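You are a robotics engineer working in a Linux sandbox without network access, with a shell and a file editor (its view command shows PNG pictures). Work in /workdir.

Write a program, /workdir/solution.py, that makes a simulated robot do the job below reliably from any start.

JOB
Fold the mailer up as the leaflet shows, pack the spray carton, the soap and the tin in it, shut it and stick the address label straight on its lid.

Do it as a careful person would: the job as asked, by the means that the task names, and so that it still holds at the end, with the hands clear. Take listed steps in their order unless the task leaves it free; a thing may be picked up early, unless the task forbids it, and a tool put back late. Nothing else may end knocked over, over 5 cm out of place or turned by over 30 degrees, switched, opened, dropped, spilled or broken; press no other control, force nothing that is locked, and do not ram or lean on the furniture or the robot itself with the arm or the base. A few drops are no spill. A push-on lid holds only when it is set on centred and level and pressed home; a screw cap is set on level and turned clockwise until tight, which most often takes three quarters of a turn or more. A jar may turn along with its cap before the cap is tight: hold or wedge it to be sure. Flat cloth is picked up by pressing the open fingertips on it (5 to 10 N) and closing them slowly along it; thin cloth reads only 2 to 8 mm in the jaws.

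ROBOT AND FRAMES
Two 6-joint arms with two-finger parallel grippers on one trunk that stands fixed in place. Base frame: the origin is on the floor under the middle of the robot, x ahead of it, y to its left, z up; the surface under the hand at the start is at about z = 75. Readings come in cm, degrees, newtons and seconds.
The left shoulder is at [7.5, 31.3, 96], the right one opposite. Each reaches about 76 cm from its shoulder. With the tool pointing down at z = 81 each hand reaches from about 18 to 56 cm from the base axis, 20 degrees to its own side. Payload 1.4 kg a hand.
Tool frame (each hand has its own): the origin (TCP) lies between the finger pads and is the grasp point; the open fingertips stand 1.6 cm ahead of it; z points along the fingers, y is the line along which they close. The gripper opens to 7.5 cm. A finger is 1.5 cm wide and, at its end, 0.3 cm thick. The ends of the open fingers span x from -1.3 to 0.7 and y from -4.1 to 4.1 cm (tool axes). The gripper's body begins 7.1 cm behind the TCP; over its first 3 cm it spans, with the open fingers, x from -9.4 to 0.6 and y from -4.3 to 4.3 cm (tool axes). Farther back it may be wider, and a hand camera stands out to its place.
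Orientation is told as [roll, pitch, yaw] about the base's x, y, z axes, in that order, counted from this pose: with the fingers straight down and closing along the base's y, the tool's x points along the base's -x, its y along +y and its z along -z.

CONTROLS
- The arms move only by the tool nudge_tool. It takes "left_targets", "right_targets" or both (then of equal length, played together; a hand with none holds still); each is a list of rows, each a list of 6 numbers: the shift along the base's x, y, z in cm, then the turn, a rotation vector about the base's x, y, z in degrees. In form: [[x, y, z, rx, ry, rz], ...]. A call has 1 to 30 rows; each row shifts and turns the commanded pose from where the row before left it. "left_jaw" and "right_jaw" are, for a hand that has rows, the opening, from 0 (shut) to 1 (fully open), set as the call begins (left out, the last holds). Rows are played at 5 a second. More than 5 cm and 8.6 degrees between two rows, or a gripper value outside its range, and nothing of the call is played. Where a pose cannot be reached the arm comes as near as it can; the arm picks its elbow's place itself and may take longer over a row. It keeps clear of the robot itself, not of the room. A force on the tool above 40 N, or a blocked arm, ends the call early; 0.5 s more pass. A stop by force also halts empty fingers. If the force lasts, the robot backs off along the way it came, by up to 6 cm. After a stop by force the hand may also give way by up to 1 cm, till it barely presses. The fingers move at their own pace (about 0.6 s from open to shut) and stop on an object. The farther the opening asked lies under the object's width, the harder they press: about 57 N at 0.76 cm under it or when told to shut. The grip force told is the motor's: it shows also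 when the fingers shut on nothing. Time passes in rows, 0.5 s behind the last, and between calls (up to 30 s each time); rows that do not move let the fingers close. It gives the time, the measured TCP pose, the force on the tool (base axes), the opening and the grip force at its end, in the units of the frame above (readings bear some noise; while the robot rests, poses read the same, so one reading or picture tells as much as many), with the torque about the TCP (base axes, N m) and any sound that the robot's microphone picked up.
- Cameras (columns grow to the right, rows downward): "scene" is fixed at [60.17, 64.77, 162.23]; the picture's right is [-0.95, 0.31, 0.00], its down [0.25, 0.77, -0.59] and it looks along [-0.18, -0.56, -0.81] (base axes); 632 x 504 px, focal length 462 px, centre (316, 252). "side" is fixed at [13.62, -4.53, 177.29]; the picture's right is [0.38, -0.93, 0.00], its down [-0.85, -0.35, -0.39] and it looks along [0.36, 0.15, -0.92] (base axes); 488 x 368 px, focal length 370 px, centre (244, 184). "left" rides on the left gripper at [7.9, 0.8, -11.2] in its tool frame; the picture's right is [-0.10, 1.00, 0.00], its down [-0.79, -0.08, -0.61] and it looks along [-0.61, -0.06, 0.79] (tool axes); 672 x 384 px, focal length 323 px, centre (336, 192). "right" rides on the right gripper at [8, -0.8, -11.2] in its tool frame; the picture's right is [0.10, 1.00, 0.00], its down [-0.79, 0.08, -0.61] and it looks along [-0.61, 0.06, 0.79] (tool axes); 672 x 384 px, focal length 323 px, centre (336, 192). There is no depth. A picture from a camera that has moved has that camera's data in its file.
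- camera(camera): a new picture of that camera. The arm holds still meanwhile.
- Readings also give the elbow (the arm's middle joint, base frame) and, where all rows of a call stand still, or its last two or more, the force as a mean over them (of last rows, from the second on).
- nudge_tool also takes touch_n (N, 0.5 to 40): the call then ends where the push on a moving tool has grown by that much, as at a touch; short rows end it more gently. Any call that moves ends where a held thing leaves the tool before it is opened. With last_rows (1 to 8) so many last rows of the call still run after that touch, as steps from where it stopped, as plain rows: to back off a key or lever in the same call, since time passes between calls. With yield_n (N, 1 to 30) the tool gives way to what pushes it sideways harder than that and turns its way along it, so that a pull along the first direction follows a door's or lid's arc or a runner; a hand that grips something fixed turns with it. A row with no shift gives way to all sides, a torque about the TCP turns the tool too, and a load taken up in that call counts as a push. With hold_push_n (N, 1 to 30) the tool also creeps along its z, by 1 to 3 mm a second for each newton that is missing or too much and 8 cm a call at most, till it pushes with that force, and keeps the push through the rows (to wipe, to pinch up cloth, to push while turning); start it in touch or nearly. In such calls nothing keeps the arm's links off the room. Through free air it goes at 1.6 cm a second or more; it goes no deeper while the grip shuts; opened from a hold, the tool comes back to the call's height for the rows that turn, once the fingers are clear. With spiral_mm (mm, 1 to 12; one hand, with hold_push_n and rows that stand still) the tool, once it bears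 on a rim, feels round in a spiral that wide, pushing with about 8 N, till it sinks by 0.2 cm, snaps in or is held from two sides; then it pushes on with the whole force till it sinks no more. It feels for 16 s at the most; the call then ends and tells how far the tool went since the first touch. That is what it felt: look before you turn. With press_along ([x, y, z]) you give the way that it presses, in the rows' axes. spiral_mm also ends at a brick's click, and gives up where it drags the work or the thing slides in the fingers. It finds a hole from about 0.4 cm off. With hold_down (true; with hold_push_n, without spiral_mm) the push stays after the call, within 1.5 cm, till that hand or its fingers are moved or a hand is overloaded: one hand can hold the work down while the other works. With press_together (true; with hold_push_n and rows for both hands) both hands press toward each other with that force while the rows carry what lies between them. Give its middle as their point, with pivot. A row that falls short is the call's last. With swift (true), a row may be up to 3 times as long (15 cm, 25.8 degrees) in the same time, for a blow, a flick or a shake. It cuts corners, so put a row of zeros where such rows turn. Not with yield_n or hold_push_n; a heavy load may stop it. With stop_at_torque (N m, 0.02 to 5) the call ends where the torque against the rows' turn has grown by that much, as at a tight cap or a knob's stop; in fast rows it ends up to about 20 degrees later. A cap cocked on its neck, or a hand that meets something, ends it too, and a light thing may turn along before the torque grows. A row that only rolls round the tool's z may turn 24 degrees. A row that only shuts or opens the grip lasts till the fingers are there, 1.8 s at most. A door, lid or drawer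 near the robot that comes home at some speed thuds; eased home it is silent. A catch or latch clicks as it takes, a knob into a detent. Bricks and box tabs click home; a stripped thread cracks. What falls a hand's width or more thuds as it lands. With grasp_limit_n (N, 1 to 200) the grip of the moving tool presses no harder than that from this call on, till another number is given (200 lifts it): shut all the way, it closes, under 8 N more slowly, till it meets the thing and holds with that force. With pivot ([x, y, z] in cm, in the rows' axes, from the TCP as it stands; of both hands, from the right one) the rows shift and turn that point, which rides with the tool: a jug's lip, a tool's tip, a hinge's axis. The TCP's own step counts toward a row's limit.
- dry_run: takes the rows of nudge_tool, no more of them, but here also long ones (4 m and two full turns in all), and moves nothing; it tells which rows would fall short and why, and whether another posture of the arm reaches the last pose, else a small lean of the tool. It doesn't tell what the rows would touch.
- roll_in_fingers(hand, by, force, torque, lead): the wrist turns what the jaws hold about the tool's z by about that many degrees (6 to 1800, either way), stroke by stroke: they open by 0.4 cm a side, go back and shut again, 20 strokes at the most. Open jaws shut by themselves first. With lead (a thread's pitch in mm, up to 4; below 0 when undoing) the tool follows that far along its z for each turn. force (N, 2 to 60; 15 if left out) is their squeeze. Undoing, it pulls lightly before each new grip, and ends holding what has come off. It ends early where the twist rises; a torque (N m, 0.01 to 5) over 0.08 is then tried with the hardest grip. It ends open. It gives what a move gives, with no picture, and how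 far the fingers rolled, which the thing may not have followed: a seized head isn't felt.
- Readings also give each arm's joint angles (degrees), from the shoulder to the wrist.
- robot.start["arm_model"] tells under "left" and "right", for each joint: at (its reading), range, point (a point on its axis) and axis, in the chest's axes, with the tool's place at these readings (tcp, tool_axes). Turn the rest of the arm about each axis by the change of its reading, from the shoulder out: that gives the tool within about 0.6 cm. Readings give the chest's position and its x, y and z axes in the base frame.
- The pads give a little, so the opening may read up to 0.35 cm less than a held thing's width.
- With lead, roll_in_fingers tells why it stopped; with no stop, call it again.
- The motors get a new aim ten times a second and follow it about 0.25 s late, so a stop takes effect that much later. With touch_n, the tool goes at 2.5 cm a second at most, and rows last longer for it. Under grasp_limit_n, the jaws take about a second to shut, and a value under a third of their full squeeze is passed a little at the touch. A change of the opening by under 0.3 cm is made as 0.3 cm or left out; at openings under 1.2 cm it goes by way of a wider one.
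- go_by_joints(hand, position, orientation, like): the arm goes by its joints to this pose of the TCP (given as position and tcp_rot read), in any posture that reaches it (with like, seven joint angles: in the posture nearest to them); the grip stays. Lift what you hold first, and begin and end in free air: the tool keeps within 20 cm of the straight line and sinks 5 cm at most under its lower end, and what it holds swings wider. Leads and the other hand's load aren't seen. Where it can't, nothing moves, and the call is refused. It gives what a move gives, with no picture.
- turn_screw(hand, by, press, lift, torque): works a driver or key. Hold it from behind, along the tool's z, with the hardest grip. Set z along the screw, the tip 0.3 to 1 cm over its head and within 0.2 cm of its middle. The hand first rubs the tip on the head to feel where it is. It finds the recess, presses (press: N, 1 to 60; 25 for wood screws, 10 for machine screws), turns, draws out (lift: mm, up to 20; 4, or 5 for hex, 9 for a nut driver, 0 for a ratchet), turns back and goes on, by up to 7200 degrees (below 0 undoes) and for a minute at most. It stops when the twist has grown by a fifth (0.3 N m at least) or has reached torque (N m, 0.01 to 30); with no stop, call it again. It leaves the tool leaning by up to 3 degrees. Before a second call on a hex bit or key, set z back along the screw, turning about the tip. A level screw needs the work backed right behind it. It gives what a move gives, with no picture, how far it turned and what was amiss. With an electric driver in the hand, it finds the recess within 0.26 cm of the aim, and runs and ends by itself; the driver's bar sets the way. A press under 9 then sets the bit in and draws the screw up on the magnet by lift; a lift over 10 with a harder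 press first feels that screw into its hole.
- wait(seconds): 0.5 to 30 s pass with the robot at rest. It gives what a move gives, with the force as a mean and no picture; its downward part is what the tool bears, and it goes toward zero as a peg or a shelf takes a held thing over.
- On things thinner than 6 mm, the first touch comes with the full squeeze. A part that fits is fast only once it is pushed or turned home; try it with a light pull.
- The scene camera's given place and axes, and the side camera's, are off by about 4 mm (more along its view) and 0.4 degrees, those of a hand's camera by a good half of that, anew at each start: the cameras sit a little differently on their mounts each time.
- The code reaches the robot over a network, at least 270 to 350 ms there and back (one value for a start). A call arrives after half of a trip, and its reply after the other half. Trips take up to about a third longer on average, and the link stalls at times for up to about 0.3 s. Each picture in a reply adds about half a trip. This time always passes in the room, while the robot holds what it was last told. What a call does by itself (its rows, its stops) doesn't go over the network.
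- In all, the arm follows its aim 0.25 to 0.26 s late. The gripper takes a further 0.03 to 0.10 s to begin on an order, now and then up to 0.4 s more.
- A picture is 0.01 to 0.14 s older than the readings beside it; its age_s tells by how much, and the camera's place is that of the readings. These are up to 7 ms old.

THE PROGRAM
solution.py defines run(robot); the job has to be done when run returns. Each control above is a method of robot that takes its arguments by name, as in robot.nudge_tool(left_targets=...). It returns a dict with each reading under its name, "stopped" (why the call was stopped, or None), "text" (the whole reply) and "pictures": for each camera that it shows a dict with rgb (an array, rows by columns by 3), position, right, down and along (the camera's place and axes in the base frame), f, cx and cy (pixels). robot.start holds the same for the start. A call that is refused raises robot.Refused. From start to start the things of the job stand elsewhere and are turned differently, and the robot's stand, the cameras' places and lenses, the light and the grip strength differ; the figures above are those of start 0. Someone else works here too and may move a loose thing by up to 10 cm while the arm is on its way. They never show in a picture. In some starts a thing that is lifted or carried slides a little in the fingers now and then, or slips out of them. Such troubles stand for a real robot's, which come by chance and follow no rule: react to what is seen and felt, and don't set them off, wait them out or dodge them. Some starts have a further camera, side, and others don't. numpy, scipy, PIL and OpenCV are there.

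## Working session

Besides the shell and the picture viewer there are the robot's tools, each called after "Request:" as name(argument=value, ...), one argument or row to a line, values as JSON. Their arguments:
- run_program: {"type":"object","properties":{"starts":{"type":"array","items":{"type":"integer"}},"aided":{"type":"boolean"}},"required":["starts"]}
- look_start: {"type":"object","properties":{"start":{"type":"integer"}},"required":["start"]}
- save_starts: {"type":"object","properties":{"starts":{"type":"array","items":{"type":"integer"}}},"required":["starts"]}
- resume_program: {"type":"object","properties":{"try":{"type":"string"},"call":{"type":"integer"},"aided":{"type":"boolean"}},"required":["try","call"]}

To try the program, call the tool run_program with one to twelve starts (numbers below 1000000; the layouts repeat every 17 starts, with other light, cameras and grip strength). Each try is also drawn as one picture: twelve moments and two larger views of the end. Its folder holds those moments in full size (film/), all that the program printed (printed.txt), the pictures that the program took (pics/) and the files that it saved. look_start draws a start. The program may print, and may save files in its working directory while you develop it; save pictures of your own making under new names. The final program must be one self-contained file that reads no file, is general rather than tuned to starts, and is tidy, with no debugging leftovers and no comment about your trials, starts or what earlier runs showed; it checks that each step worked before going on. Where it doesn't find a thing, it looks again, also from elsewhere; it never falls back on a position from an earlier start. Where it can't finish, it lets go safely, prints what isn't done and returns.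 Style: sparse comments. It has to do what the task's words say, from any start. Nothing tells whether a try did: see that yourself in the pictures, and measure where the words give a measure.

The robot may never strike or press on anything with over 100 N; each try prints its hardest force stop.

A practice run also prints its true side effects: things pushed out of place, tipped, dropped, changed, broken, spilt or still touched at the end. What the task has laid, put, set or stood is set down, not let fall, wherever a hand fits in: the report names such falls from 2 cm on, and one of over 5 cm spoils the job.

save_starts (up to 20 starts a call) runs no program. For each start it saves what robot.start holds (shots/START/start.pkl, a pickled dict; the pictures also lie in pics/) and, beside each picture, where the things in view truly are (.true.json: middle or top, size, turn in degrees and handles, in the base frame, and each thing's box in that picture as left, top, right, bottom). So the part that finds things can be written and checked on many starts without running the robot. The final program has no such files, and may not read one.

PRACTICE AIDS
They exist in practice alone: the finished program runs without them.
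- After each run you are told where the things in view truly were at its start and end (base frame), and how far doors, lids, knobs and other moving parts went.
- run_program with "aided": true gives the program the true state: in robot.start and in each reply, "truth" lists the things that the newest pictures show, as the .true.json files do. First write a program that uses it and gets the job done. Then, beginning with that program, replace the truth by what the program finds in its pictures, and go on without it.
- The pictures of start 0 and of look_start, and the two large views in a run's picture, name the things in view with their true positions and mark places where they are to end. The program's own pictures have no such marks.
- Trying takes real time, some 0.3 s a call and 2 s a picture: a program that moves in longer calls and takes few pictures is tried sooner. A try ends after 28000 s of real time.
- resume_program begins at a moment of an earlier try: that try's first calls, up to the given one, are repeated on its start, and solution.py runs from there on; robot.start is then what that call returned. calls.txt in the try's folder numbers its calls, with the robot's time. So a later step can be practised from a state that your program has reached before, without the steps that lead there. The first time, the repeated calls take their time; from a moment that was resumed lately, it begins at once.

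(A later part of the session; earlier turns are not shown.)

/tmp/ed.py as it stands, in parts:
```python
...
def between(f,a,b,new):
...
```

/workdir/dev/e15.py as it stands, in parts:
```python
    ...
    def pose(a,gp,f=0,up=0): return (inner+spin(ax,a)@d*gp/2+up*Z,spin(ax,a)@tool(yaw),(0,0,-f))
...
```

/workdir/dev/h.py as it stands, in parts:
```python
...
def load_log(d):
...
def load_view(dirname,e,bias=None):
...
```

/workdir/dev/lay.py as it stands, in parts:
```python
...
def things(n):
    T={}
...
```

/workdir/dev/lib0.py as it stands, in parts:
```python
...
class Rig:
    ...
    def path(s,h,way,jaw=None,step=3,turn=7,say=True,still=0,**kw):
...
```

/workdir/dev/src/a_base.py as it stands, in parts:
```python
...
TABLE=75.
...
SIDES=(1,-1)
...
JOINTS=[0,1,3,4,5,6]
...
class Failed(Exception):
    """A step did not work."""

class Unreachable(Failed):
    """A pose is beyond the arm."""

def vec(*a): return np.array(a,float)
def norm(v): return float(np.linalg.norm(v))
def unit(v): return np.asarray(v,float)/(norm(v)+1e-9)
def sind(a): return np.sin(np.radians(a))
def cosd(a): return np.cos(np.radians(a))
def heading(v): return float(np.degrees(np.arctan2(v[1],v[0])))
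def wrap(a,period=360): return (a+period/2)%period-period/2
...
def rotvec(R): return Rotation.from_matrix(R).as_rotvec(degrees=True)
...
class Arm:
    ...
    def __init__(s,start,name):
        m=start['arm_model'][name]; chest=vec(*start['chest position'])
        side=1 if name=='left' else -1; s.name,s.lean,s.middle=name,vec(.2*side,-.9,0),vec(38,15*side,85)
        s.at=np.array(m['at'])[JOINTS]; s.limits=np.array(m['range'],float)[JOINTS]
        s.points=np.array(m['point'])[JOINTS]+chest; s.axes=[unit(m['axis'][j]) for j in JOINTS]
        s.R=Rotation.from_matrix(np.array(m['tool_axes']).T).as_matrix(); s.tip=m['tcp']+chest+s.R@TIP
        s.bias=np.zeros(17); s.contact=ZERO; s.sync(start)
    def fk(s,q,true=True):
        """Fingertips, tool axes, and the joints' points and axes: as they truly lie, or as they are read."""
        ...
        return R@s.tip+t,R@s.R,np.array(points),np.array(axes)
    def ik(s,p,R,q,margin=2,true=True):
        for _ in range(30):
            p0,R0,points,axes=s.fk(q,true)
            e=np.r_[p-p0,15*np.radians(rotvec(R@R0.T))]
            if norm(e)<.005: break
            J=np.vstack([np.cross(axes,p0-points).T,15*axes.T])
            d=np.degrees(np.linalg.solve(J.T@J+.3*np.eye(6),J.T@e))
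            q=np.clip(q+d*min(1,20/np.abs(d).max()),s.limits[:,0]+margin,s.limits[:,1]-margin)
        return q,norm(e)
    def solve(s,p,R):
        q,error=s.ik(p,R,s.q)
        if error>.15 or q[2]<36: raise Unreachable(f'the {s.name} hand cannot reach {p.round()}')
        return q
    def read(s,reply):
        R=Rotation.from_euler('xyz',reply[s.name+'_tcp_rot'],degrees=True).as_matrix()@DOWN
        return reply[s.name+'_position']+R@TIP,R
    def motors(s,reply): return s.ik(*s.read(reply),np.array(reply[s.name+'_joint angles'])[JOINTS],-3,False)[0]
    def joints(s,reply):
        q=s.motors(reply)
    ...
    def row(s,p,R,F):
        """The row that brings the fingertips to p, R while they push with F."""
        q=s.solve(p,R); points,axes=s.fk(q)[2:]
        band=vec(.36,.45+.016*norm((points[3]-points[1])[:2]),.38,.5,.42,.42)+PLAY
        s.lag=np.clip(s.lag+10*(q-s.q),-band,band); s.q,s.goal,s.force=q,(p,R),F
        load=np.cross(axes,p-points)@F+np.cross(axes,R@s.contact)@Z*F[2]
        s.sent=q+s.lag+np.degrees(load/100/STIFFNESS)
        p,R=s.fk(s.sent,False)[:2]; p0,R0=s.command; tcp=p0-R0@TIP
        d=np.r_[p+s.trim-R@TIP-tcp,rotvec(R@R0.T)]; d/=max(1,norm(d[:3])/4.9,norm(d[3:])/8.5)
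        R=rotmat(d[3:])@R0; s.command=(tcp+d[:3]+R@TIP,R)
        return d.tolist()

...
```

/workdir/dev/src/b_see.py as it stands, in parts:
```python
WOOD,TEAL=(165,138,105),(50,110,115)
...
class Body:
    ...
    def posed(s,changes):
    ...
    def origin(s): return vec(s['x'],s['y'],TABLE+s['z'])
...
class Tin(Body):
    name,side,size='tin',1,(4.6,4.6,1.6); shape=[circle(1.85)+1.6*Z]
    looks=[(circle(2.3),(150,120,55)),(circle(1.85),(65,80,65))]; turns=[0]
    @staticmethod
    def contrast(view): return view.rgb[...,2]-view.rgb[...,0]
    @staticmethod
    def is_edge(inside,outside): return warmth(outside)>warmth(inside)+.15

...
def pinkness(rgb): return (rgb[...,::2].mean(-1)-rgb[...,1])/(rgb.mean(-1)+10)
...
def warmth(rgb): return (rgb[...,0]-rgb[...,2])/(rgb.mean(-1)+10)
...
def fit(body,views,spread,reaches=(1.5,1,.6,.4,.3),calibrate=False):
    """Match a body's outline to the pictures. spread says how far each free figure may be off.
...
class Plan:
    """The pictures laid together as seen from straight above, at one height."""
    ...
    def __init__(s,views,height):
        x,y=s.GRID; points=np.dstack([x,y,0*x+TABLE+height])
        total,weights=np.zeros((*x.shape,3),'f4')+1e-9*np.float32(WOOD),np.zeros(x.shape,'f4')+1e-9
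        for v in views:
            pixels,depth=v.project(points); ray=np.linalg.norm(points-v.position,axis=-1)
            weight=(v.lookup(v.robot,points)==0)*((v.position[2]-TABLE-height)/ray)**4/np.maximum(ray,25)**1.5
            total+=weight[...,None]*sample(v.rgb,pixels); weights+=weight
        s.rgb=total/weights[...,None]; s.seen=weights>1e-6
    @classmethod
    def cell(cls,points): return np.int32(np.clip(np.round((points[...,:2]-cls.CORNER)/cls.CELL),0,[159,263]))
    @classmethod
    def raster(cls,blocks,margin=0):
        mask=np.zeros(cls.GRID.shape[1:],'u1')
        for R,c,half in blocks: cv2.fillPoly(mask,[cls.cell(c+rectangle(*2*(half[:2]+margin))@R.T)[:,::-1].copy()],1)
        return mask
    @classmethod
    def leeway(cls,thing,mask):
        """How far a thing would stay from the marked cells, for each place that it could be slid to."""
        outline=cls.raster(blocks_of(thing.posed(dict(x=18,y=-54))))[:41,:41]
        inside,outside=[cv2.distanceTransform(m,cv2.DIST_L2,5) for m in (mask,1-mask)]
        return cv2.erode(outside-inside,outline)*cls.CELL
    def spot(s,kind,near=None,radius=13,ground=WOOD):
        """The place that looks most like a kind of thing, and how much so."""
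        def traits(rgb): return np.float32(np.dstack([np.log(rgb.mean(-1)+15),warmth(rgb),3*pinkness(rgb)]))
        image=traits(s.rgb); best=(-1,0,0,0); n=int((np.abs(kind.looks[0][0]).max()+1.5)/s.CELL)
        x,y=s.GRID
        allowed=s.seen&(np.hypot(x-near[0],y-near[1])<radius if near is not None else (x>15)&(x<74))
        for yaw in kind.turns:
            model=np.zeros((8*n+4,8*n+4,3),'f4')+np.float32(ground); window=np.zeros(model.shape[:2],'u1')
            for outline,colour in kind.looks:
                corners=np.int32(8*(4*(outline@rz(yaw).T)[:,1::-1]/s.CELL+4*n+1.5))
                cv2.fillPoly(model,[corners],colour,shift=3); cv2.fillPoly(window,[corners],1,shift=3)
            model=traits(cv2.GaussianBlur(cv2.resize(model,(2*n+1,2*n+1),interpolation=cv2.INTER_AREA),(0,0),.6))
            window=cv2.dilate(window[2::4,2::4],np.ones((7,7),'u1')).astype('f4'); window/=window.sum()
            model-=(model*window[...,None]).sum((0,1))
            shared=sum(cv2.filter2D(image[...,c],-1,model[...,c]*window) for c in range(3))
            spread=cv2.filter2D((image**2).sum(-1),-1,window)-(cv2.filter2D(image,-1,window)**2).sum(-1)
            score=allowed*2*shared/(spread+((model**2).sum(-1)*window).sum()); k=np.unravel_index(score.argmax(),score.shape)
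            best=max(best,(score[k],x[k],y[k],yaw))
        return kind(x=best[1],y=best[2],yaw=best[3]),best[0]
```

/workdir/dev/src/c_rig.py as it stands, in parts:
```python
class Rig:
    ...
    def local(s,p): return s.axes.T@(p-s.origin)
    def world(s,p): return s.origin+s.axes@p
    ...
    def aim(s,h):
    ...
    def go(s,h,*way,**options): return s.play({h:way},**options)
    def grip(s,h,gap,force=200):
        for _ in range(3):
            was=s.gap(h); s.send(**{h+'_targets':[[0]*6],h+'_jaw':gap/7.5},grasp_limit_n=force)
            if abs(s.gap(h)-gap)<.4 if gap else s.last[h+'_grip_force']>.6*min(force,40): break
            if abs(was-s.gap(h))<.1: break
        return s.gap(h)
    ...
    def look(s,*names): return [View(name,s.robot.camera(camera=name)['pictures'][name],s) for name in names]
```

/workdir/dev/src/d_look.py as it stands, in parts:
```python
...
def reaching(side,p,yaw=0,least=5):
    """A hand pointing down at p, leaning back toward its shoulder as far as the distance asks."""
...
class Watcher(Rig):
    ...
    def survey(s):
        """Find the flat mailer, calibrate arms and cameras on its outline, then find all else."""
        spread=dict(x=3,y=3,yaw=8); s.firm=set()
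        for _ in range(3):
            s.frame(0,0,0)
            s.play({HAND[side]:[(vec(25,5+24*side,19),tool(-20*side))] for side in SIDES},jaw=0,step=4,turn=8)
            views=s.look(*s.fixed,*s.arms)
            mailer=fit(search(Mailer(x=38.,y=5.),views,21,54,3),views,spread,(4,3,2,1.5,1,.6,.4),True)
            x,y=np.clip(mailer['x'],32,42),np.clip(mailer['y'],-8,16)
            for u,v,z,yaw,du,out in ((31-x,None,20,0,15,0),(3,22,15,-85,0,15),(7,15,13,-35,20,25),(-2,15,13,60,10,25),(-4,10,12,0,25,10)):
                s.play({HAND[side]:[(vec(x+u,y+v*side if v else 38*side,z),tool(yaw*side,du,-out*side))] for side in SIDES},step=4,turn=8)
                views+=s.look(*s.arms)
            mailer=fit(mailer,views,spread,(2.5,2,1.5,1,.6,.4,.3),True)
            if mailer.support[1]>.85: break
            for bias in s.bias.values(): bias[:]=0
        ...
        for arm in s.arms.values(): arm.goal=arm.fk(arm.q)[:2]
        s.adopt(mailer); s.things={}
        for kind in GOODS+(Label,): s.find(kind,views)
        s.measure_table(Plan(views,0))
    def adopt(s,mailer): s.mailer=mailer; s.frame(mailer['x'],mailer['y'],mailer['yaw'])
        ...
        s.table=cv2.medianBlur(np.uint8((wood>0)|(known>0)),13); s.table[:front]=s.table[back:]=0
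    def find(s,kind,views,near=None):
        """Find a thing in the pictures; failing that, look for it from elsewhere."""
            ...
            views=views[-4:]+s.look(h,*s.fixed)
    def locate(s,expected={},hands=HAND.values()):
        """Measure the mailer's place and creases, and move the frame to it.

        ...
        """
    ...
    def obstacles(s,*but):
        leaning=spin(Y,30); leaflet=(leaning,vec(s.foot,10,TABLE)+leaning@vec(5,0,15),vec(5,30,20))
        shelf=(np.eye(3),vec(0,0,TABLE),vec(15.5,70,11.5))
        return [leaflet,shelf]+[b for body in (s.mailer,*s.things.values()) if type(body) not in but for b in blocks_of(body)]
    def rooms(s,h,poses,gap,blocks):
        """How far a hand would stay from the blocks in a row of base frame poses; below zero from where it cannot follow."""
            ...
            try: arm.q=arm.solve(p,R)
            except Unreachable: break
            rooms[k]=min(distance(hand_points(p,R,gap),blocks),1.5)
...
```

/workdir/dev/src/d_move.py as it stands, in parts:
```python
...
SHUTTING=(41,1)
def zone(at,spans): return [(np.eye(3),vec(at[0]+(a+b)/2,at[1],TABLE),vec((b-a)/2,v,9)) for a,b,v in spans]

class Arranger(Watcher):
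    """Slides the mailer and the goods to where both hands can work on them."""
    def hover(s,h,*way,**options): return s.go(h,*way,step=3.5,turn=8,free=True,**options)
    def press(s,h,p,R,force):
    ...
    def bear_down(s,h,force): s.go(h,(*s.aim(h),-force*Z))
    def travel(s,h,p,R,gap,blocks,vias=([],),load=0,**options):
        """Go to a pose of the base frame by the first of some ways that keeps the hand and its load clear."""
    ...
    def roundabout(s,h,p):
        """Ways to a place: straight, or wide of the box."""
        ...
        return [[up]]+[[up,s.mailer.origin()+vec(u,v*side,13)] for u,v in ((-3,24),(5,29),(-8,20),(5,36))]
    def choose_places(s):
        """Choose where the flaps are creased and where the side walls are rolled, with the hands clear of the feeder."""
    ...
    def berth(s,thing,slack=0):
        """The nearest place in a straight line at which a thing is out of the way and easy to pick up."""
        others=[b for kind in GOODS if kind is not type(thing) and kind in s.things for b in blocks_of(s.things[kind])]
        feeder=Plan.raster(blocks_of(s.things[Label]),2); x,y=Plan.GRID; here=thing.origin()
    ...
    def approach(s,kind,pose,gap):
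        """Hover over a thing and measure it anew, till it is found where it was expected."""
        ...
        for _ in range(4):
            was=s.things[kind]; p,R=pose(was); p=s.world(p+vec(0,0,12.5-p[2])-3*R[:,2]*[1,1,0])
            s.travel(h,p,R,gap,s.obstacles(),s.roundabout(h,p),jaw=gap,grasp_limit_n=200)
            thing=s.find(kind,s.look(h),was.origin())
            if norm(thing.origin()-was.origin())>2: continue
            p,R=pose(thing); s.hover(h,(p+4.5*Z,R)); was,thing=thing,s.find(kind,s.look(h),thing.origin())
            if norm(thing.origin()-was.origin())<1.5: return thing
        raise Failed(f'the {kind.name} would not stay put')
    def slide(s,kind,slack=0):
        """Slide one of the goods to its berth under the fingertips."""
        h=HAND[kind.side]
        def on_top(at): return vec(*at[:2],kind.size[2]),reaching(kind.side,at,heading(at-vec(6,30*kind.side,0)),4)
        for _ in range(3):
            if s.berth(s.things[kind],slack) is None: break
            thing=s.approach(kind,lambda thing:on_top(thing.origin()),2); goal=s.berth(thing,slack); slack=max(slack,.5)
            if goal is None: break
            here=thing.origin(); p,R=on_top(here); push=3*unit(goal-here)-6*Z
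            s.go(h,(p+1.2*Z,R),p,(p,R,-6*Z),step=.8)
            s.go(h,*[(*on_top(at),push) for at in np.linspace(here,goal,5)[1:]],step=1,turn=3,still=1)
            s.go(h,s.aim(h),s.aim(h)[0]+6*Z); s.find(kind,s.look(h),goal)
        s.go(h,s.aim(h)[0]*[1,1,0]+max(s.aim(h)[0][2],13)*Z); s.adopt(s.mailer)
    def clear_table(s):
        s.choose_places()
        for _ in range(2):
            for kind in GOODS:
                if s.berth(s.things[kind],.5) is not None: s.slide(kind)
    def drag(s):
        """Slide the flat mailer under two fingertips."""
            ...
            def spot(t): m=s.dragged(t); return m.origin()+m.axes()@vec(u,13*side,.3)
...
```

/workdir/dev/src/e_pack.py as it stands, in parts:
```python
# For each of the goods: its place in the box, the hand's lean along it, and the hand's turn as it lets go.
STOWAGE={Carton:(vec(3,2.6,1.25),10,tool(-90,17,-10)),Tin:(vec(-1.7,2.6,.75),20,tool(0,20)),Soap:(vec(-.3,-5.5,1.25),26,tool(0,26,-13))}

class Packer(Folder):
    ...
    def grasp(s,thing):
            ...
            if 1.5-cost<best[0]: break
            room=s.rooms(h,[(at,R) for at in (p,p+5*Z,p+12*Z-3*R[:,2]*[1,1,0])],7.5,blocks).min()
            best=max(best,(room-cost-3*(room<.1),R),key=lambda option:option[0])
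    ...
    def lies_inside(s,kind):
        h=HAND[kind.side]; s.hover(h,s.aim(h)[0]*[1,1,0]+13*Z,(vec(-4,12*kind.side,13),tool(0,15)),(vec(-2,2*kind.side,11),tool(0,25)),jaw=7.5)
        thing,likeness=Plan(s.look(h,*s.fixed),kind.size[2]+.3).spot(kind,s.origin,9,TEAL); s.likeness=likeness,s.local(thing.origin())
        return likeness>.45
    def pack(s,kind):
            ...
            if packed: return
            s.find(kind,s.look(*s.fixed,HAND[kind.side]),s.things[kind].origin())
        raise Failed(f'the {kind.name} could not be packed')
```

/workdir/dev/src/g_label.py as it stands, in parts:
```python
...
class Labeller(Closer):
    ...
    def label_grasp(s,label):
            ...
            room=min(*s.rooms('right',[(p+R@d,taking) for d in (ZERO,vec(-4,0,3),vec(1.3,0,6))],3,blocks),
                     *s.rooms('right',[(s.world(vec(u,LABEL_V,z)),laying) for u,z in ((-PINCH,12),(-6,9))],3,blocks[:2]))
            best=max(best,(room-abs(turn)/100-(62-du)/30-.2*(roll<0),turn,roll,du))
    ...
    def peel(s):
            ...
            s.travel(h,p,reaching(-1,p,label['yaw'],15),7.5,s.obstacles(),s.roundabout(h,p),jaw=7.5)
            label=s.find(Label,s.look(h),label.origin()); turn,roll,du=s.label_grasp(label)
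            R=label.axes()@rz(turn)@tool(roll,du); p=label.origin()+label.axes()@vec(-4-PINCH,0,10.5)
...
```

```bash
cd /workdir; for s in 77 78 80 81 82 83 84; do echo "## $s"; grep -E "== crease_back|== raise_flaps -1|L17[12] |L4[678] " runs/109_start$s/o.txt | sed -E 's/ +/ /g; s/\. / /g; s/\[ /\[/g' | cut -c1-130; done
```

```text
## 77
#92 L47 l [1 18.2 6.4] e [-0.5 -0.6 -0.3] F [1 5 1] g 5.0 | linn=50 lout=0 ltop=13
#93 L48 l [1 22.8 6.1] e [0.1 -0 0.2] F [0 -1 -3] g 4.97 | linn=22 ltop=1
== raise_flaps -1 call 112 t 178 | lbear=96 linn=22 @34.2,12.1,1
#122 L47 r [1 -18.2 6.4] e [-0.5 -0.6 -0.7] F [-2 -8 4] g 5.0 | rinn=36 rout=0 rtop=16
#123 L48 r [1 -22.8 6.1] e [0.1 -0.2 0.3] F [3 2 -1] g 4.97 | rinn=14 rtop=3
== crease_back call 142 t 232 | lbear=93 rbear=96 rinn=14 rtop=3 @34.2,12.2,1
#302 L171 r [-0.5 -19.9 1.6] e [0.1 -3.3 -1.3] F [-6 -16 10] g 0.0 | lbear=90 lfear=98 rinn=15 rtop=1
#303 L172 r [-0.5 -12.8 9.4] e [0.3 -0.8 -0.1] F [-4 -7 1] g 0.0 | @=(40.3, 18.1, 0, 0) back=86 rinn=55 rout=43 rtop=17
#348 L171 l [-0.5 19.9 1.6] e [0.8 0.8 0.2] F [3 3 -1] g 0.0 | @=(41.5, 9.6, 0, 0) linn=38 ltop=8
#349 L172 l [-0.5 12.8 9.4] e [0.6 0.5 0.3] F [0 1 -2] g 0.0 | @=(41.5, 9.6, 1, 0) linn=40 lout=53 ltop=10
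 @559 L46 at [41 1.1 -0.6] err [0.4 -0.1 0.4] 776 0.84 
## 78
#120 L47 l [1 18.2 6.4] e [-0.4 -0.5 -0 ] F [0 6 2] g 5.0 | linn=49 lout=0 ltop=14
#121 L48 l [1 22.8 6.1] e [-0.2 -0.2 0.2] F [0 0 -2] g 4.97 | linn=22 ltop=2
== raise_flaps -1 call 140 t 212 | lbear=97 linn=22 ltop=2 @34.5,11.8,-1
#150 L47 r [1 -18.2 6.4] e [-0.6 -0.5 -0.6] F [0 -6 3] g 5.04 | rinn=38 rout=0 rtop=15
#151 L48 r [1 -22.8 6.1] e [0.1 -0.1 0.3] F [3 2 -1] g 5.0 | rinn=15 rtop=2
== crease_back call 170 t 267 | lbear=94 rbear=96 rinn=15 rtop=2 @34.5,11.8,-1
#330 L171 r [-0.5 -19.9 1.6] e [-0.1 -3.5 -1.3] F [-7 -16 10] g 0.0 | rtop=0
#331 L172 r [-0.5 -12.8 9.4] e [0.3 -0.7 -0.1] F [-4 -7 0] g 0.0 | back=87 front=87 rinn=57 rout=45 rtop=15
#376 L171 l [-0.5 19.9 1.6] e [0.8 0.6 0.3] F [2 4 0] g 0.0 | linn=39 ltop=9
#377 L172 l [-0.5 12.8 9.4] e [0.7 0.5 0.3] F [-1 3 -2] g 0.0 | @=(41.6, 9.4, 1, 0) linn=38 lout=55 ltop=10
## 80
#110 L47 l [1 18.2 6.4] e [-0.5 -0.2 -0.1] F [0 5 2] g 5.06 | linn=47 lout=0 ltop=14
#111 L48 l [1 22.8 6.1] e [-0.2 -0 0 ] F [0 -1 -2] g 5.02 | linn=20 ltop=1
== raise_flaps -1 call 130 t 197 | lbear=96 linn=20 @30.8,7.2,4
#140 L47 r [1 -18.2 6.4] e [-0.5 -0.1 -0.3] F [-1 -5 2] g 4.99 | rinn=41 rout=0 rtop=16
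#141 L48 r [1 -22.8 6.1] e [-0.1 -0.4 0 ] F [1 0 -2] g 4.97 | rinn=17 rtop=2
== crease_back call 160 t 250 | rbear=96 rinn=17 rtop=2 @30.8,7.2,4
#320 L171 r [-0.5 -19.9 1.6] e [0.8 -1.1 -0.1] F [-2 -6 4] g 0.0 | @=(40.8, 15.8, 0, 0) back=86 front=88 lbear=91 lfear=102 rinn=3
#321 L172 r [-0.5 -12.8 9.4] e [0.1 -0.7 -0.4] F [-5 -6 -1] g 0.0 | lbear=92 lfear=103 rinn=28 rout=59 rtop=9
#350 L171 l [-0.5 19.9 1.6] e [0.9 0.9 0.5] F [2 4 0] g 0.0 | @=(42.1, 9.3, 0, 0) linn=38 ltop=10
#351 L172 l [-0.5 12.8 9.4] e [0.7 0.5 0.5] F [2 3 -1] g 0.0 | @=(42.0, 9.3, 1, 0) lfear=101 lout=55 ltop=11
## 81
#71 L47 l [1 18.2 6.4] e [-0.5 -0.1 -0.3] F [3 4 2] g 5.01 | linn=45 lout=0 ltop=13
#72 L48 l [1 22.8 6.1] e [0.1 -0 0.2] F [0 -1 -2] g 4.98 | linn=19 ltop=0
== raise_flaps -1 call 91 t 147 | lbear=96 linn=19 @36.1,2.0,-2
#101 L47 r [1 -18.2 6.4] e [-0.6 0.2 -0.3] F [0 -4 0] g 5.07 | rinn=42 rout=0 rtop=17
#102 L48 r [1 -22.8 6.1] e [-0.2 -0.1 0.2] F [0 1 -2] g 5.04 | rinn=17 rtop=3
== crease_back call 121 t 200 | rbear=96 rinn=17 rtop=3 @36.2,2.0,-2
#316 L171 r [-0.5 -19.9 1.6] e [1 -0.6 0.3] F [1 -4 3] g 0.0 | @=(40.6, 2.8, 0, 0) lbear=90 lid=-1 rinn=37 rtop=13
#317 L172 r [-0.5 -12.8 9.4] e [0.3 -0.3 -0 ] F [-3 -3 1] g 0.0 | back=87 rinn=32 rout=58
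#346 L171 l [-0.5 19.9 1.6] e [0.8 0.6 0.2] F [1 5 0] g 0.0 | back=88 linn=40 ltop=9
#347 L172 l [-0.5 12.8 9.4] e [0.7 0.4 0.5] F [0 1 -1] g 0.0 | linn=33 lout=58 ltop=8
 @557 L46 at [40.7 0.7 -0 ] err [-0 0.3 -0 ] 546 0.74 lwin:71/89 lid:86/92
## 82
#61 L47 l [1 18.2 6.4] e [-0.5 -0.2 -0.1] F [-3 5 3] g 5.02 | linn=46 lout=0 ltop=14
#62 L48 l [1 22.8 6.1] e [-0.1 0.1 0.3] F [-1 -1 -2] g 4.98 | linn=19 ltop=1
== raise_flaps -1 call 81 t 123 | lbear=96 linn=19 @36.0,2.9,0
#91 L47 r [1 -18.2 6.4] e [-0.6 0.5 -0.2] F [-1 -4 3] g 4.98 | rinn=48 rout=0 rtop=15
#92 L48 r [1 -22.8 6.1] e [-0.2 0.1 0 ] F [-1 1 -2] g 4.97 | rinn=21 rtop=2
== crease_back call 111 t 176 | lbear=94 rbear=96 rinn=21 rtop=2 @36.1,2.8,0
#290 L171 r [-0.5 -19.9 1.6] e [1 -0.6 0.4] F [0 -4 3] g 0.0 | rinn=41 rtop=10
#291 L172 r [-0.5 -12.8 9.4] e [0.4 -0.5 0.2] F [-2 -3 0] g 0.0 | @=(40.6, 2.8, 0, 0) lfear=102 rinn=36 rout=58
#320 L171 l [-0.5 19.9 1.6] e [1.2 1.1 0.2] F [1 6 4] g 0.0 | @=(41.7, 2.6, 0, 0) linn=36 ltop=8
#321 L172 l [-0.5 12.8 9.4] e [0.6 0.6 0.4] F [1 2 -2] g 0.0 | lout=54 ltop=11
## 83
#66 L47 l [1 18.2 6.4] e [-0.6 -0.1 -0.2] F [-1 4 4] g 4.99 | linn=47 lout=0 ltop=14
#67 L48 l [1 22.8 6.1] e [-0.2 0.2 0.2] F [-4 0 -2] g 4.98 | linn=20 ltop=1
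== raise_flaps -1 call 86 t 128 | lbear=96 linn=20 @35.9,2.7,-3
#96 L47 r [1 -18.2 6.4] e [-0.6 0.1 -0.3] F [-1 -4 0] g 5.06 | @=(35.9, 2.7, -4, 0) rinn=40 rout=0 rtop=19
#97 L48 r [1 -22.8 6.1] e [-0.1 -0.2 0.2] F [0 1 -2] g 5.02 | rinn=15 rtop=4
== crease_back call 116 t 181 | rbear=96 rinn=15 rtop=4 @35.9,2.6,-3
#293 L171 r [-0.5 -19.9 1.6] e [1 -0.7 0.2] F [1 -4 3] g 0.0 | @=(41.0, 2.6, 1, 0) lbear=90 lfear=103 rinn=34 rtop=15
#294 L172 r [-0.5 -12.8 9.4] e [0.2 -0.4 0 ] F [-3 -3 1] g 0.0 | @=(41.0, 2.6, 0, 0) back=85 rinn=28 rout=59 rtop=13
#323 L171 l [-0.5 19.9 1.6] e [1.4 1.2 0.2] F [1 4 3] g 0.0 | @=(42.3, 2.3, 0, 0) linn=36 ltop=8
#324 L172 l [-0.5 12.8 9.4] e [0.5 0.5 0.4] F [0 2 -2] g 0.0 | linn=37 lout=55 ltop=11
## 84
#62 L47 l [1 18.2 6.4] e [-0.5 -0.5 -0.1] F [0 5 2] g 5.07 | @=(35.1, 11.2, 0, 0) linn=47 lout=0 ltop=14
#63 L48 l [1 22.8 6.1] e [-0.3 -0 0.3] F [0 -2 -2] g 5.03 | linn=20 ltop=2
== raise_flaps -1 call 82 t 124 | lbear=96 linn=20 ltop=2 @35.1,11.3,0
#92 L47 r [1 -18.2 6.4] e [-0.7 0.2 -0.7] F [-4 -6 4] g 5.08 | rinn=36 rout=0 rtop=24
#93 L48 r [1 -22.8 6.1] e [-0.2 -0.2 -0 ] F [0 1 -2] g 5.05 | rinn=14 rtop=8
== crease_back call 112 t 176 | rbear=96 rinn=14 rtop=8 @35.1,11.3,0
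#272 L171 r [-0.5 -19.9 1.6] e [1 -0.6 0.3] F [-3 -4 3] g 0.0 | @=(41.0, 11.6, 1, 0) rinn=31 rtop=20
#273 L172 r [-0.5 -12.8 9.4] e [0.4 -0.6 0 ] F [-3 -5 0] g 0.0 | back=87 front=86 rbear=85 rinn=28 rout=55
#305 L171 l [-0.5 19.9 1.6] e [0.9 0.8 0.5] F [3 3 -1] g 0.0 | linn=38 ltop=10
#306 L172 l [-0.5 12.8 9.4] e [0.6 0.6 0.4] F [0 2 -2] g 0.0 | @=(42.3, 9.4, 0, 0) linn=36 lout=55
 @514 L46 at [40.4 1.1 -0.3] err [-0.4 0.4 -0.3] 724 0.83 lwin:74/89 tuck:83/88
```

```bash
cd /workdir; cp -r dev/src /tmp/src_109; cat > /tmp/e1.py <<'E'
import sys; sys.path.insert(0,'/tmp'); from ed import *
between('a_base.py','    def ik(s','    def read(s','''    def ik(s,p,R,q,margin=2,true=True):
        """The joint angles that come nearest to a pose, and the miss."""
        low,high=s.limits[:,0]+margin,s.limits[:,1]-margin
        for _ in range(30):
            p0,R0,points,axes=s.fk(q,true)
            e=np.r_[p-p0,15*np.radians(rotvec(R@R0.T))]
            if norm(e)<.005: break
            J=np.vstack([np.cross(axes,p0-points).T,15*axes.T])
            for _ in range(2):
                d=np.degrees(np.linalg.solve(J.T@J+.3*np.eye(6),J.T@e)); J*=~((q<=low)&(d<0)|(q>=high)&(d>0))
            if norm(d)<.002: break
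            q=np.clip(q+d*min(1,20/np.abs(d).max()),low,high)
        return q,norm(e)
    def solve(s,p,R,tolerance=.15):
        q,miss=s.ik(p,R,s.q)
        if miss>tolerance: raise Failed(f'the {s.name} hand cannot reach {p.round()}')
        return q
''')
sub('a_base.py','''class Unreachable(Failed):
    """A pose is beyond the arm."""

''','')
sub('a_base.py',"s.limits=np.array(m['range'],float)[JOINTS]","s.limits=np.array(m['range'],float)[JOINTS]; s.limits[2,0]=34")
sub('a_base.py',"q=s.solve(p,R); points,axes=s.fk(q)[2:]","q=s.solve(p,R,5); p,R,points,axes=s.fk(q)")
sub('d_look.py','except Unreachable: break','except Failed: break')
sub('d_look.py','''        shelf=(np.eye(3),vec(0,0,TABLE),vec(15.5,70,11.5))
        return [leaflet,shelf]+''','''        shelf=(np.eye(3),vec(0,0,TABLE),vec(17,70,13)); shoulders=[(np.eye(3),vec(6,30*side,90),vec(7,7,15)) for side in SIDES]
        return [leaflet,shelf]+shoulders+''')
sub('g_label.py','blocks[:2]))','blocks[:4]))')
E
python3 /tmp/e1.py; grep -n "Unreachable" dev/src/*.py dev/h.py /tmp/t8.py /tmp/t11.py; cat /tmp/t8.py; cat /tmp/t11.py
```

```text
import sys; sys.path.insert(0,'/workdir/dev')
from dry2 import *
import main
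for n in map(int,sys.argv[1:] or range(17)):
    g=fake(n); g.table=np.ones((160,264),'u1'); g.table[:18]=0; g.foot=g.mailer['x']+36; g.find=lambda kind,v,near:g.things.__setitem__(kind,g.things[kind].posed(dict(x=near[0],y=near[1]))) or g.things[kind]
    g.holds=lambda k:True; t0=time.time(); L=g.steps(); loc=g.locate
    r=attempt(g,L[1:3]); g.adopt(g.mailer.posed(dict(x=g.packing[0],y=g.packing[1],yaw=0,front=90,back=90,**{})));g.mailer.pose.update({(k,s):90 for k in('outer','top','inner','front ear','back ear') for s in SIDES})
    worst={}
    def rec(p,R,h,gap):
        d=distance(hand_points(p,R,gap),g.obstacles(*g.skip)); k=g.stage; worst[k]=min(worst.get(k,9),round(d,1))
    per=g.perform
    def perf(plans,options,*a):
        if any(f.name in('travel','park') for f in traceback.extract_stack()):
            for h,P in plans.items():
                for p,R,F in P: rec(p,R,h,4)
        return per(plans,options,*a)
    g.perform=perf
    for st in L[14:]:
        g.stage=st[0][:5]+getattr(st[-1],'name','')[:4]; g.skip=[st[1]] if st[0]=='pack' else [Label]*(st[0]=='stick_label')
        if r=='ok': r=attempt(g,[st])
    print(n,r,getattr(g,'label_hold',''),{k:float(v) for k,v in worst.items() if v<1},round(time.time()-t0))
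import sys; sys.path.insert(0,'/workdir/dev')
from dry2 import *
for x,y,y1 in ((33,3,3),(35.5,3,10),(36.5,12,18),(34,8,18),(33,12,12)):
    g=fake(3,(x,y)); g.creasing=(x,y); g.rolling=(41.5,y1); g.packing=(41.5,min(y1,10))
    print(x,y,y1,attempt(g,FOLD))
```

```bash
cd /workdir; cat > /tmp/e2.py <<'E'
import sys; sys.path.insert(0,'/tmp'); from ed import *
between('b_see.py','    def spot(s',None,'''    def spot(s,kind,areas,ground=WOOD):
        """For each area of the plan, the pose in it that looks most like a kind of thing, and how much so."""
        def traits(rgb): return np.float32(np.dstack([kind.matte*np.log(rgb.mean(-1)+15),warmth(rgb),3*pinkness(rgb)]))
        image=traits(s.rgb); n=int((np.abs(kind.looks[0][0]).max()+1.5)/s.CELL); scores=[]
        for yaw in kind.turns:
            model=np.zeros((8*n+4,8*n+4,3),'f4')+np.float32(ground); window=np.zeros(model.shape[:2],'u1')
            for outline,colour in kind.looks:
                corners=np.int32(8*(4*(outline@rz(yaw).T)[:,1::-1]/s.CELL+4*n+1.5))
                cv2.fillPoly(model,[corners],colour,shift=3); cv2.fillPoly(window,[corners],1,shift=3)
            model=traits(cv2.GaussianBlur(cv2.resize(model,(2*n+1,2*n+1),interpolation=cv2.INTER_AREA),(0,0),.6))
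            window=cv2.dilate(window[2::4,2::4],np.ones((7,7),'u1')).astype('f4'); window/=window.sum()
            model-=(model*window[...,None]).sum((0,1))
            shared=sum(cv2.filter2D(image[...,c],-1,model[...,c]*window) for c in range(3))
            spread=cv2.filter2D((image**2).sum(-1),-1,window)-(cv2.filter2D(image,-1,window)**2).sum(-1)
            scores.append(s.seen*2*shared/(spread+((model**2).sum(-1)*window).sum()))
        spots=[]
        for area in areas:
            score=np.array(scores)*area; k,i,j=np.unravel_index(score.argmax(),score.shape)
            spots.append((kind(x=s.GRID[0,i,j],y=s.GRID[1,i,j],yaw=kind.turns[k]),score[k,i,j]))
        return spots
''')
sub('b_see.py','''    @classmethod
    def raster(''','''    @classmethod
    def around(cls,p,radius): return np.hypot(cls.GRID[0]-p[0],cls.GRID[1]-p[1])<radius
    @classmethod
    def raster(''')
sub('b_see.py','    skin=0\n','    skin,matte=0,1\n')
sub('b_see.py',"name,side,size='tin',1,(4.6,4.6,1.6);","name,side,size,matte='tin',1,(4.6,4.6,1.6),.25;")
between('d_look.py','    def find(s','    def locate','''    def sight(s,kind,views,guess=None):
        """The best match for a thing in the pictures, or None. A match near the guess counts for more."""
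        on_table=cv2.dilate(s.table,np.ones((7,7),'u1'))
        areas=[on_table]+[on_table*Plan.around(guess.origin(),radius) for radius in (13,3) if guess]
        starts=[thing for thing,likeness in Plan(views,kind.size[2]).spot(kind,areas) if likeness>.4]+[guess]*bool(guess)
        fits=[fit(thing,views,dict(x=1,y=1,yaw=10),(1,.7,.5,.3,.3)) for thing in starts]
        def merit(thing): return np.prod(thing.support)/(2 if guess and norm(thing.origin()-guess.origin())>13 else 1)
        return max([thing for thing in fits if thing.support[0]>15 and thing.support[1]>.45],key=merit,default=None)
    def find(s,kind,views,guess=None):
        """Find a thing in the pictures; failing that, look for it from elsewhere."""
        spots=[vec(x,kind.side*y,TABLE+18) for x,y in ((31,38),(42,28),(30,16),(40,44),(30,-16),(31,-38))]
        if guess: spots.insert(0,vec(max(guess['x']-7,27),guess['y'],TABLE+16))
        while not (thing:=s.sight(kind,views,guess)):
            if not spots: raise Failed(f'the {kind.name} was not found')
            p=spots.pop(0); side=1 if p[1]>0 else -1; h=HAND[side]; R=reaching(side,p,0,4); blocks=s.obstacles()
            if s.rooms(h,[(p,R)],7.5,blocks)[0]>1: s.travel(h,p,R,7.5,blocks,s.roundabout(h,p),jaw=7.5); views=s.look(h,*s.fixed)
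        s.things[kind]=thing
        return thing
''')
sub('d_look.py',"s.adopt(mailer); s.things={}\n","s.adopt(mailer); s.things={}; s.foot=80; s.table=np.uint8(np.abs(Plan.GRID[0]-44)<29)\n")
# move travel and its helpers into Watcher
t=open('/workdir/dev/src/d_move.py').read()
i=t.index('    def travel('); j=t.index('    def choose_places'); moved=t[i:j]; t=t[:i]+t[j:]
i=t.index('    def hover('); j=t.index('    def choose_places'); small=t[i:j]; t=t[:i]+t[j:]
open('/workdir/dev/src/d_move.py','w').write(t)
open('/workdir/dev/src/d_look.py','a').write(moved)
sub('c_rig.py','    def grip(s',small+'    def grip(s')
sub('d_move.py',"was=s.things[kind]; p,R=pose(was); p=s.world(p+vec(0,0,12.5-p[2])-3*R[:,2]*[1,1,0])","was=s.things[kind]; p,R=pose(was); p=s.world(overlook(p,R))")
sub('d_move.py',"thing=s.find(kind,s.look(h),was.origin())","thing=s.find(kind,s.look(h),was)")
sub('d_move.py',"s.find(kind,s.look(h),thing.origin())","s.find(kind,s.look(h),thing)")
sub('d_move.py',"def zone(",'''def overlook(p,R):
    """A place above p from which the hand's camera sees all round it."""
    back=3*(R[:,0]-R[:,2])
    return vec(max(p[0]+back[0],min(p[0],26)),p[1]+back[1],12.5)
def zone(''')
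between('d_move.py','    def slide(s','    def clear_table','''    def slide(s,kind,slack=0):
        """Slide one of the goods to its berth under the fingertips."""
        h=HAND[kind.side]
        def on_top(at,turn): return vec(*at[:2],kind.size[2]),reaching(kind.side,at,heading(at-vec(6,30*kind.side,0))+turn,4*(at[0]>27))
        def contact(thing):
            """Where to press on a thing, and the hand's turn that leaves it room."""
            at=thing.origin()+X*np.clip(24-thing['x'],0,1.2); blocks=s.obstacles(kind)
            def room(turn): p,R=on_top(at,turn); return s.rooms(h,[(s.world(p+z*Z),R) for z in (0,5,10)],2,blocks).min()-abs(turn)/200
            return at,max((0,45,-45,75,-75),key=room)
        for _ in range(3):
            if s.berth(s.things[kind],slack) is None: break
            thing=s.approach(kind,lambda thing:on_top(*contact(thing)),2); goal=s.berth(thing,slack); slack=max(slack,.5)
            if goal is None: break
            at,turn=contact(thing); shift=goal-thing.origin(); p,R=on_top(at,turn); push=3*unit(shift)-6*Z
            s.go(h,(p+1.2*Z,R),p,(p,R,-6*Z),step=.8)
            s.go(h,*[(*on_top(at+shift*t,turn),push) for t in (.25,.5,.75,1)],step=1,turn=3,still=1)
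            s.go(h,s.aim(h),s.aim(h)[0]+6*Z); s.find(kind,s.look(h),thing.posed(dict(x=goal[0],y=goal[1])))
        s.go(h,s.aim(h)[0]*[1,1,0]+max(s.aim(h)[0][2],13)*Z); s.adopt(s.mailer)
''')
sub('e_pack.py',"(p,p+5*Z,p+12*Z-3*R[:,2]*[1,1,0])","(p,p+5*Z,overlook(p,R)+TABLE*Z)")
sub('e_pack.py',"thing,likeness=Plan(s.look(h,*s.fixed),kind.size[2]+.3).spot(kind,s.origin,9,TEAL); s.likeness=likeness,s.local(thing.origin())\n        return likeness>.45",
    "return Plan(s.look(h,*s.fixed),kind.size[2]+.3).spot(kind,[Plan.around(s.origin,9)],TEAL)[0][1]>.45")
sub('e_pack.py',"s.things[kind].origin())","s.things[kind])")
sub('e_pack.py',"Carton:(vec(3,2.6,1.25)","Carton:(vec(2.6,2.6,1.25)")
sub('g_label.py',"label=s.find(Label,s.look(h),label.origin()); turn","label=s.find(Label,s.look(h),label); turn")
sub('g_label.py',"s.find(Label,s.look(h),label.origin())","s.find(Label,s.look(h),label)")
E
python3 /tmp/e2.py; cat > /tmp/f2.py <<'E'
import sys; sys.path.insert(0,'/workdir/dev'); import h,numpy as np,cv2,glob,re,types,pickle,time
M=h.M; rng=np.random.default_rng(0); res={}
for d in sorted(glob.glob('/workdir/runs/10[1-9]_*')):
    try: L=h.load_log(d); txt=open(d+'/o.txt').read(); H=pickle.load(open(d+'/hist.pkl','rb'))
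    except Exception as e: continue
    gs=[g for i,g,T in H.values() if hasattr(g,'table')]
    if not gs: continue
    g=gs[0]; byn={e['n']:e for e in L}
    for n,name in re.findall(r'@(\d+) (spray|tin|soap|addre) ',txt):
        n=int(n); kind=dict(spray=M.Carton,tin=M.Tin,soap=M.Soap,addre=M.Label)[name]
        if n<=20: continue
        for k in (n,n-4):
            e=byn.get(k)
            if not e or e['name'] not in('left','right') or e['age'].get(kind.name)!=k or (k!=n and byn[n]['name'] in('left','right')): continue
            t=e['T'][kind.name]; c=np.array(t['centre']); yaw=M.wrap(t['yaw']+90*(kind is M.Label),180)
            for off in (.6,2.5,9):
                v=h.load_view(d,e); a=rng.uniform(0,360)
                th=g.sight(kind,[v],kind(x=c[0]+off*M.cosd(a),y=c[1]+off*M.sind(a),yaw=yaw+rng.normal()*3*off))
                err=th and M.norm((th.origin()-c)[:2]); res.setdefault((name,off),[]).append((err,th and th.support[1]))
                if th is None or err>1 or (kind is not M.Tin and abs(M.wrap(th['yaw']-yaw,180))>4): print(d[-12:],k,name,off,th and (round(err,1),round(M.wrap(th['yaw']-yaw,180)),th.support))
for k,v in res.items(): ok=np.array([x for x in v if x[0] is not None]); print(k,len(v),len(ok),np.percentile(ok[:,0],[50,95]),np.percentile(ok[:,1],[0,10,50]))
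E
time python3 /tmp/f2.py
```

```text
/109_start78 482 soap 0.6 None
/109_start78 482 soap 2.5 None
/109_start78 482 soap 9 None
/109_start78 519 soap 0.6 None
/109_start78 519 soap 2.5 None
/109_start78 519 soap 9 None
/109_start78 556 soap 0.6 None
/109_start78 556 soap 2.5 None
/109_start78 556 soap 9 None
/109_start78 593 soap 0.6 None
/109_start78 593 soap 2.5 None
/109_start78 593 soap 9 None
/109_start78 630 soap 0.6 None
/109_start78 630 soap 2.5 None
/109_start78 630 soap 9 None
/109_start80 402 tin 2.5 None
/109_start80 402 tin 9 None
/109_start80 408 tin 0.6 None
/109_start80 408 tin 2.5 None
/109_start80 408 tin 9 None
/109_start80 416 tin 9 None
/109_start80 422 tin 0.6 None
/109_start80 422 tin 2.5 None
/109_start80 422 tin 9 None
/109_start81 374 spray 9 (1.6, 1, (95, 0.4973821989528796))
('spray', 0.6) 30 30 [0.38 0.9 ] [0.57 0.7  0.84]
('spray', 2.5) 30 30 [0.38 0.91] [0.57 0.7  0.84]
('spray', 9) 30 30 [0.41 0.94] [0.5  0.69 0.84]
('tin', 0.6) 42 40 [0.28 0.9 ] [0.61 0.86 1.  ]
('tin', 2.5) 42 39 [0.27 0.9 ] [0.58 0.86 1.  ]
('tin', 9) 42 38 [0.27 0.9 ] [0.58 0.9  1.  ]
('soap', 0.6) 101 96 [0.22 0.63] [0.64 0.71 0.81]
('soap', 2.5) 101 96 [0.23 0.63] [0.64 0.69 0.8 ]
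('soap', 9) 101 96 [0.23 0.63] [0.64 0.69 0.8 ]
('addre', 0.6) 8 8 [0.5 0.8] [1. 1. 1.]
('addre', 2.5) 8 8 [0.5 0.8] [1. 1. 1.]
('addre', 9) 8 8 [0.5 0.8] [1. 1. 1.]
real	3m17.632s
user	3m15.206s
sys	0m1.370s
```

```bash
cd /workdir; cat > /tmp/f3.py <<'E'
import sys; sys.path.insert(0,'/workdir/dev'); import h,numpy as np,cv2,glob,re,types,pickle,time
M=h.M; seen=set()
for d in sorted(glob.glob('/workdir/runs/*'),reverse=True):
    st=d.split('start')[-1]
    if st in seen or int(d.split('/')[-1][:3])<84: continue
    try: L=h.load_log(d); H=pickle.load(open(d+'/hist.pkl','rb'))
    except Exception as e: continue
    gs=[g for i,g,T in H.values() if hasattr(g,'table')]; E=[e for e in L if e['n']<=20]
    if not gs or len(E)<10: continue
    seen.add(st); g=gs[0]; g.table=np.uint8(np.abs(M.Plan.GRID[0]-44)<29); views=[h.load_view(d,e,g.bias) for e in E]; out=[]
    for kind in M.GOODS+(M.Label,):
        t=E[-1]['T'][kind.name]; th=g.sight(kind,views); out.append(th and (round(M.norm((th.origin()-t['centre'])[:2]),1),th.support[0],round(th.support[1],2)))
    print(d[-12:],out,flush=True)
E
(python3 /tmp/f3.py > /tmp/f3.txt 2>&1 &) ; sleep 5; cat dev/dry2.py; grep -E "L(7[0-9]|8[0-9]|9[0-9]) |grip" runs/109_start82/o.txt | awk -F'[# @]+' '{n=$2+0; if(n>150&&n<225) print}' | sed -E 's/ +/ /g; s/\. / /g; s/\[ /\[/g' | cut -c1-140
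```

```text
import sys; sys.path.insert(0,'/workdir/dev')
from h import *
from main import *
def fake(n,at=None,record=None):
    f=Fake(n); g=Job(f); p=true_pose(f.T); g.firm=set(); g.foot=80; g.edge=17; g.width=(-52,52); g.things={}
    for k in GOODS+(Label,):
        t=f.T[k.name]; g.things[k]=k(x=t['centre'][0],y=t['centre'][1],yaw=t['yaw']+90*(k==Label))
    g.adopt(Mailer(x=p['x'],y=p['y'],yaw=p['yaw']) if at is None else Mailer(x=at[0],y=at[1]))
    g.locate=lambda expected={},hands=None:g.adopt(g.mailer.posed({k:np.median(a) for k,a in expected.items()})) or g.mailer
    g.look=lambda *a:[]; g.find=lambda kind,*a,**k:g.things[kind]
    send=g.send
    def snd(**k): r=send(**k); g.heard+='click'; return r
    g.send=snd; perform=g.perform
    def perf(plans,options,*a):
        if record:
            for h,P in plans.items():
                for p,R,F in P[::2]+P[-1:]: record(g,h,p,R,F,7.5*options.get(h+'_jaw',g.gap(h)/7.5))
        return perform(plans,options,*a)
    g.perform=perf; g.play({HAND[s]:[(g.local(vec(27,5+25*s,93)),tool(0))] for s in SIDES})
    return g
FOLD=Job.steps(None)[3:14]
def where(): return [f'{f.name}:{f.lineno}' for f in traceback.extract_stack() if '/src/' in f.filename and 'c_rig' not in f.filename][-1]
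def attempt(g,L):
    for name,*a in L:
        try: getattr(g,name)(*a)
        except Failed as e: return f'{name}{a} '+[f'{f.name}:{f.lineno}' for f in traceback.extract_tb(e.__traceback__) if '/src/' in f.filename and 'c_rig' not in f.filename and 'a_base' not in f.filename and f.name!='hover'][-1]+f' {e}'
    return 'ok'
#153 grip l 0.2 50.1 lbear=90
#154 L71 l [8.3 9.4 4.9] e [0.1 0 0 ] F [-8 3 -1] g 0.2 | @=(41.0, 3.0, 0, 20) back=44 rinn=20
#156 L73 r [-7.4 -5.5 5.1] e [-0 -0.3 -0.2] F [-2 -2 1] g 7.5 | 
#157 L74 r [-7.4 -5.5 5.1] e [0.9 0.1 0.2] F [-2 -2 1] g 0.23 | @=(41.0, 3.2, 0, 15) back=50 front=52 lbear=91 lout=1 rout=1
#157 L74 l [7.4 9.4 5.3] e [0.2 0.1 0.1] F [2 0 0] g 0.23 | 
#158 grip r 0.23 30.9 
#159 grip l 3.03 0.2 back=45
#161 L76 r [-5.6 -5.5 5.6] e [-0 -0.5 0 ] F [-5 -2 3] g 0.23 | @=(41.2, 2.9, -1, 13) front=79 rfear=-1 rout=2
#162 L76 r [-5.6 -5.5 3.2] e [0.4 -0.2 0.2] F [0 1 4] g 0.23 | @=(41.5, 3.0, -1, 6) front=88 rfear=-2 rout=3 rtop=4
 @166 L77 at [41.9 2.9 -1.7] err [0.4 -0 -0.7] 375 0.45 | F 86.1/88.4 B 47.4/45.4
 @172 L77 at [41.6 2.8 -0.5] err [0 0.1 -0.5] 669 0.9 lbear:89/96 | F 87.6/88.3 B 44.7/44.8
#173 L78 r [-4.4 -5.5 6.4] e [0.3 -0.2 0.3] F [3 2 -3] g 5.04 | front=80 rfear=-1 rout=0
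#174 L79 r [0.1 -5.5 5.3] e [1.1 -0.3 -0.2] F [-5 -1 1] g 5.04 | front=134 lout=0
#176 L80 r [-6.5 -4.5 4.4] e [-0 0.3 -0 ] F [1 0 2] g 5.03 | @=(41.6, 2.6, 0, 0) front=80 lfear=-1
#177 grip r 0.26 49.9 front=78
#179 L81 r [-6.5 -4.5 4.4] e [-0.2 0.2 -0.4] F [2 1 11] g 0.26 | 
 @184 L86 at [41.6 2.7 -0.2] err [-0.1 0.1 -0.2] 1143 0.96 | F 77.8/78.0 B 44.3/44.6
#186 L87 l [-5.8 10.2 4.5] e [0.1 -0.1 -0 ] F [-4 2 0] g 5.43 | @=(41.9, 2.5, -2, 0) lfear=90
#187 L88 l [-5.3 7.8 4.6] e [0.1 -0.7 0.2] F [-2 3 1] g 4.22 | lfear=133
#188 L89 l [-6.4 7 4.4] e [0.6 -0.1 0.3] F [5 0 0] g 0.62 | @=(42.1, 2.4, -2, 0) front=77 lfear=172
#189 grip l 0.62 31.0 
#191 L93 r [-5.5 -4.4 4.6] e [-0.1 -0.4 -0.4] F [-2 -1 0] g 4.17 | 
#192 L94 r [-6.9 -7.4 12.1] e [-0 -0.3 -0.1] F [0 1 -2] g 4.17 | back=44
 @197 L86 at [42.1 2.5 -2.4] err [-0 0.1 -0.4] 1188 0.93 | F 77.2/77.3 B 44.1/44.3
#199 L87 r [-5.8 -10.2 4.5] e [0.2 -0 -0 ] F [0 -4 1] g 5.38 | @=(42.4, 2.6, 0, 0) rfear=87
#200 L88 r [-5.3 -7.8 4.6] e [0.1 0.8 0.2] F [-1 -4 0] g 4.19 | @=(42.4, 2.6, -1, 0) rfear=136
#201 L89 r [-6.4 -7 4.4] e [0.6 0.2 0.3] F [0 0 0] g 0.64 | @=(42.5, 2.6, 0, 0) rfear=172
#202 grip r 0.64 38.4 
#204 L93 l [-5.5 6.9 4.6] e [-0 0.5 -0.4] F [-2 1 1] g 4.22 | lfear=133
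#205 L94 l [-6.9 9.9 12.1] e [0 0.2 -0.1] F [1 -1 -3] g 4.22 | lfear=104
 @209 L97 at [42.4 2.8 0 ] err [-0.1 0.2 0 ] 1050 0.95 | F 77.4/77.1 B 43.8/44.3
#212 L93 r [-5.5 -7 4.6] e [-0.3 -0.4 -0.4] F [-3 -1 0] g 4.24 | front=68 rfear=129
#213 L94 r [-6.9 -10 12.1] e [-0.1 -0.1 -0.1] F [0 1 -3] g 4.24 | front=69 rfear=104
#215 L87 l [-6.4 22 18 ] e [0.2 0.5 0.2] F [0 0 -2] g 0.0 | 
#215 L87 r [-6.4 -22 18 ] e [-0.3 -0.2 -0.2] F [-5 -1 -2] g 4.24 | 
 @219 L98 at [42.5 2.8 0.1] err [-0 0.2 0.1] 1458 0.9 
```

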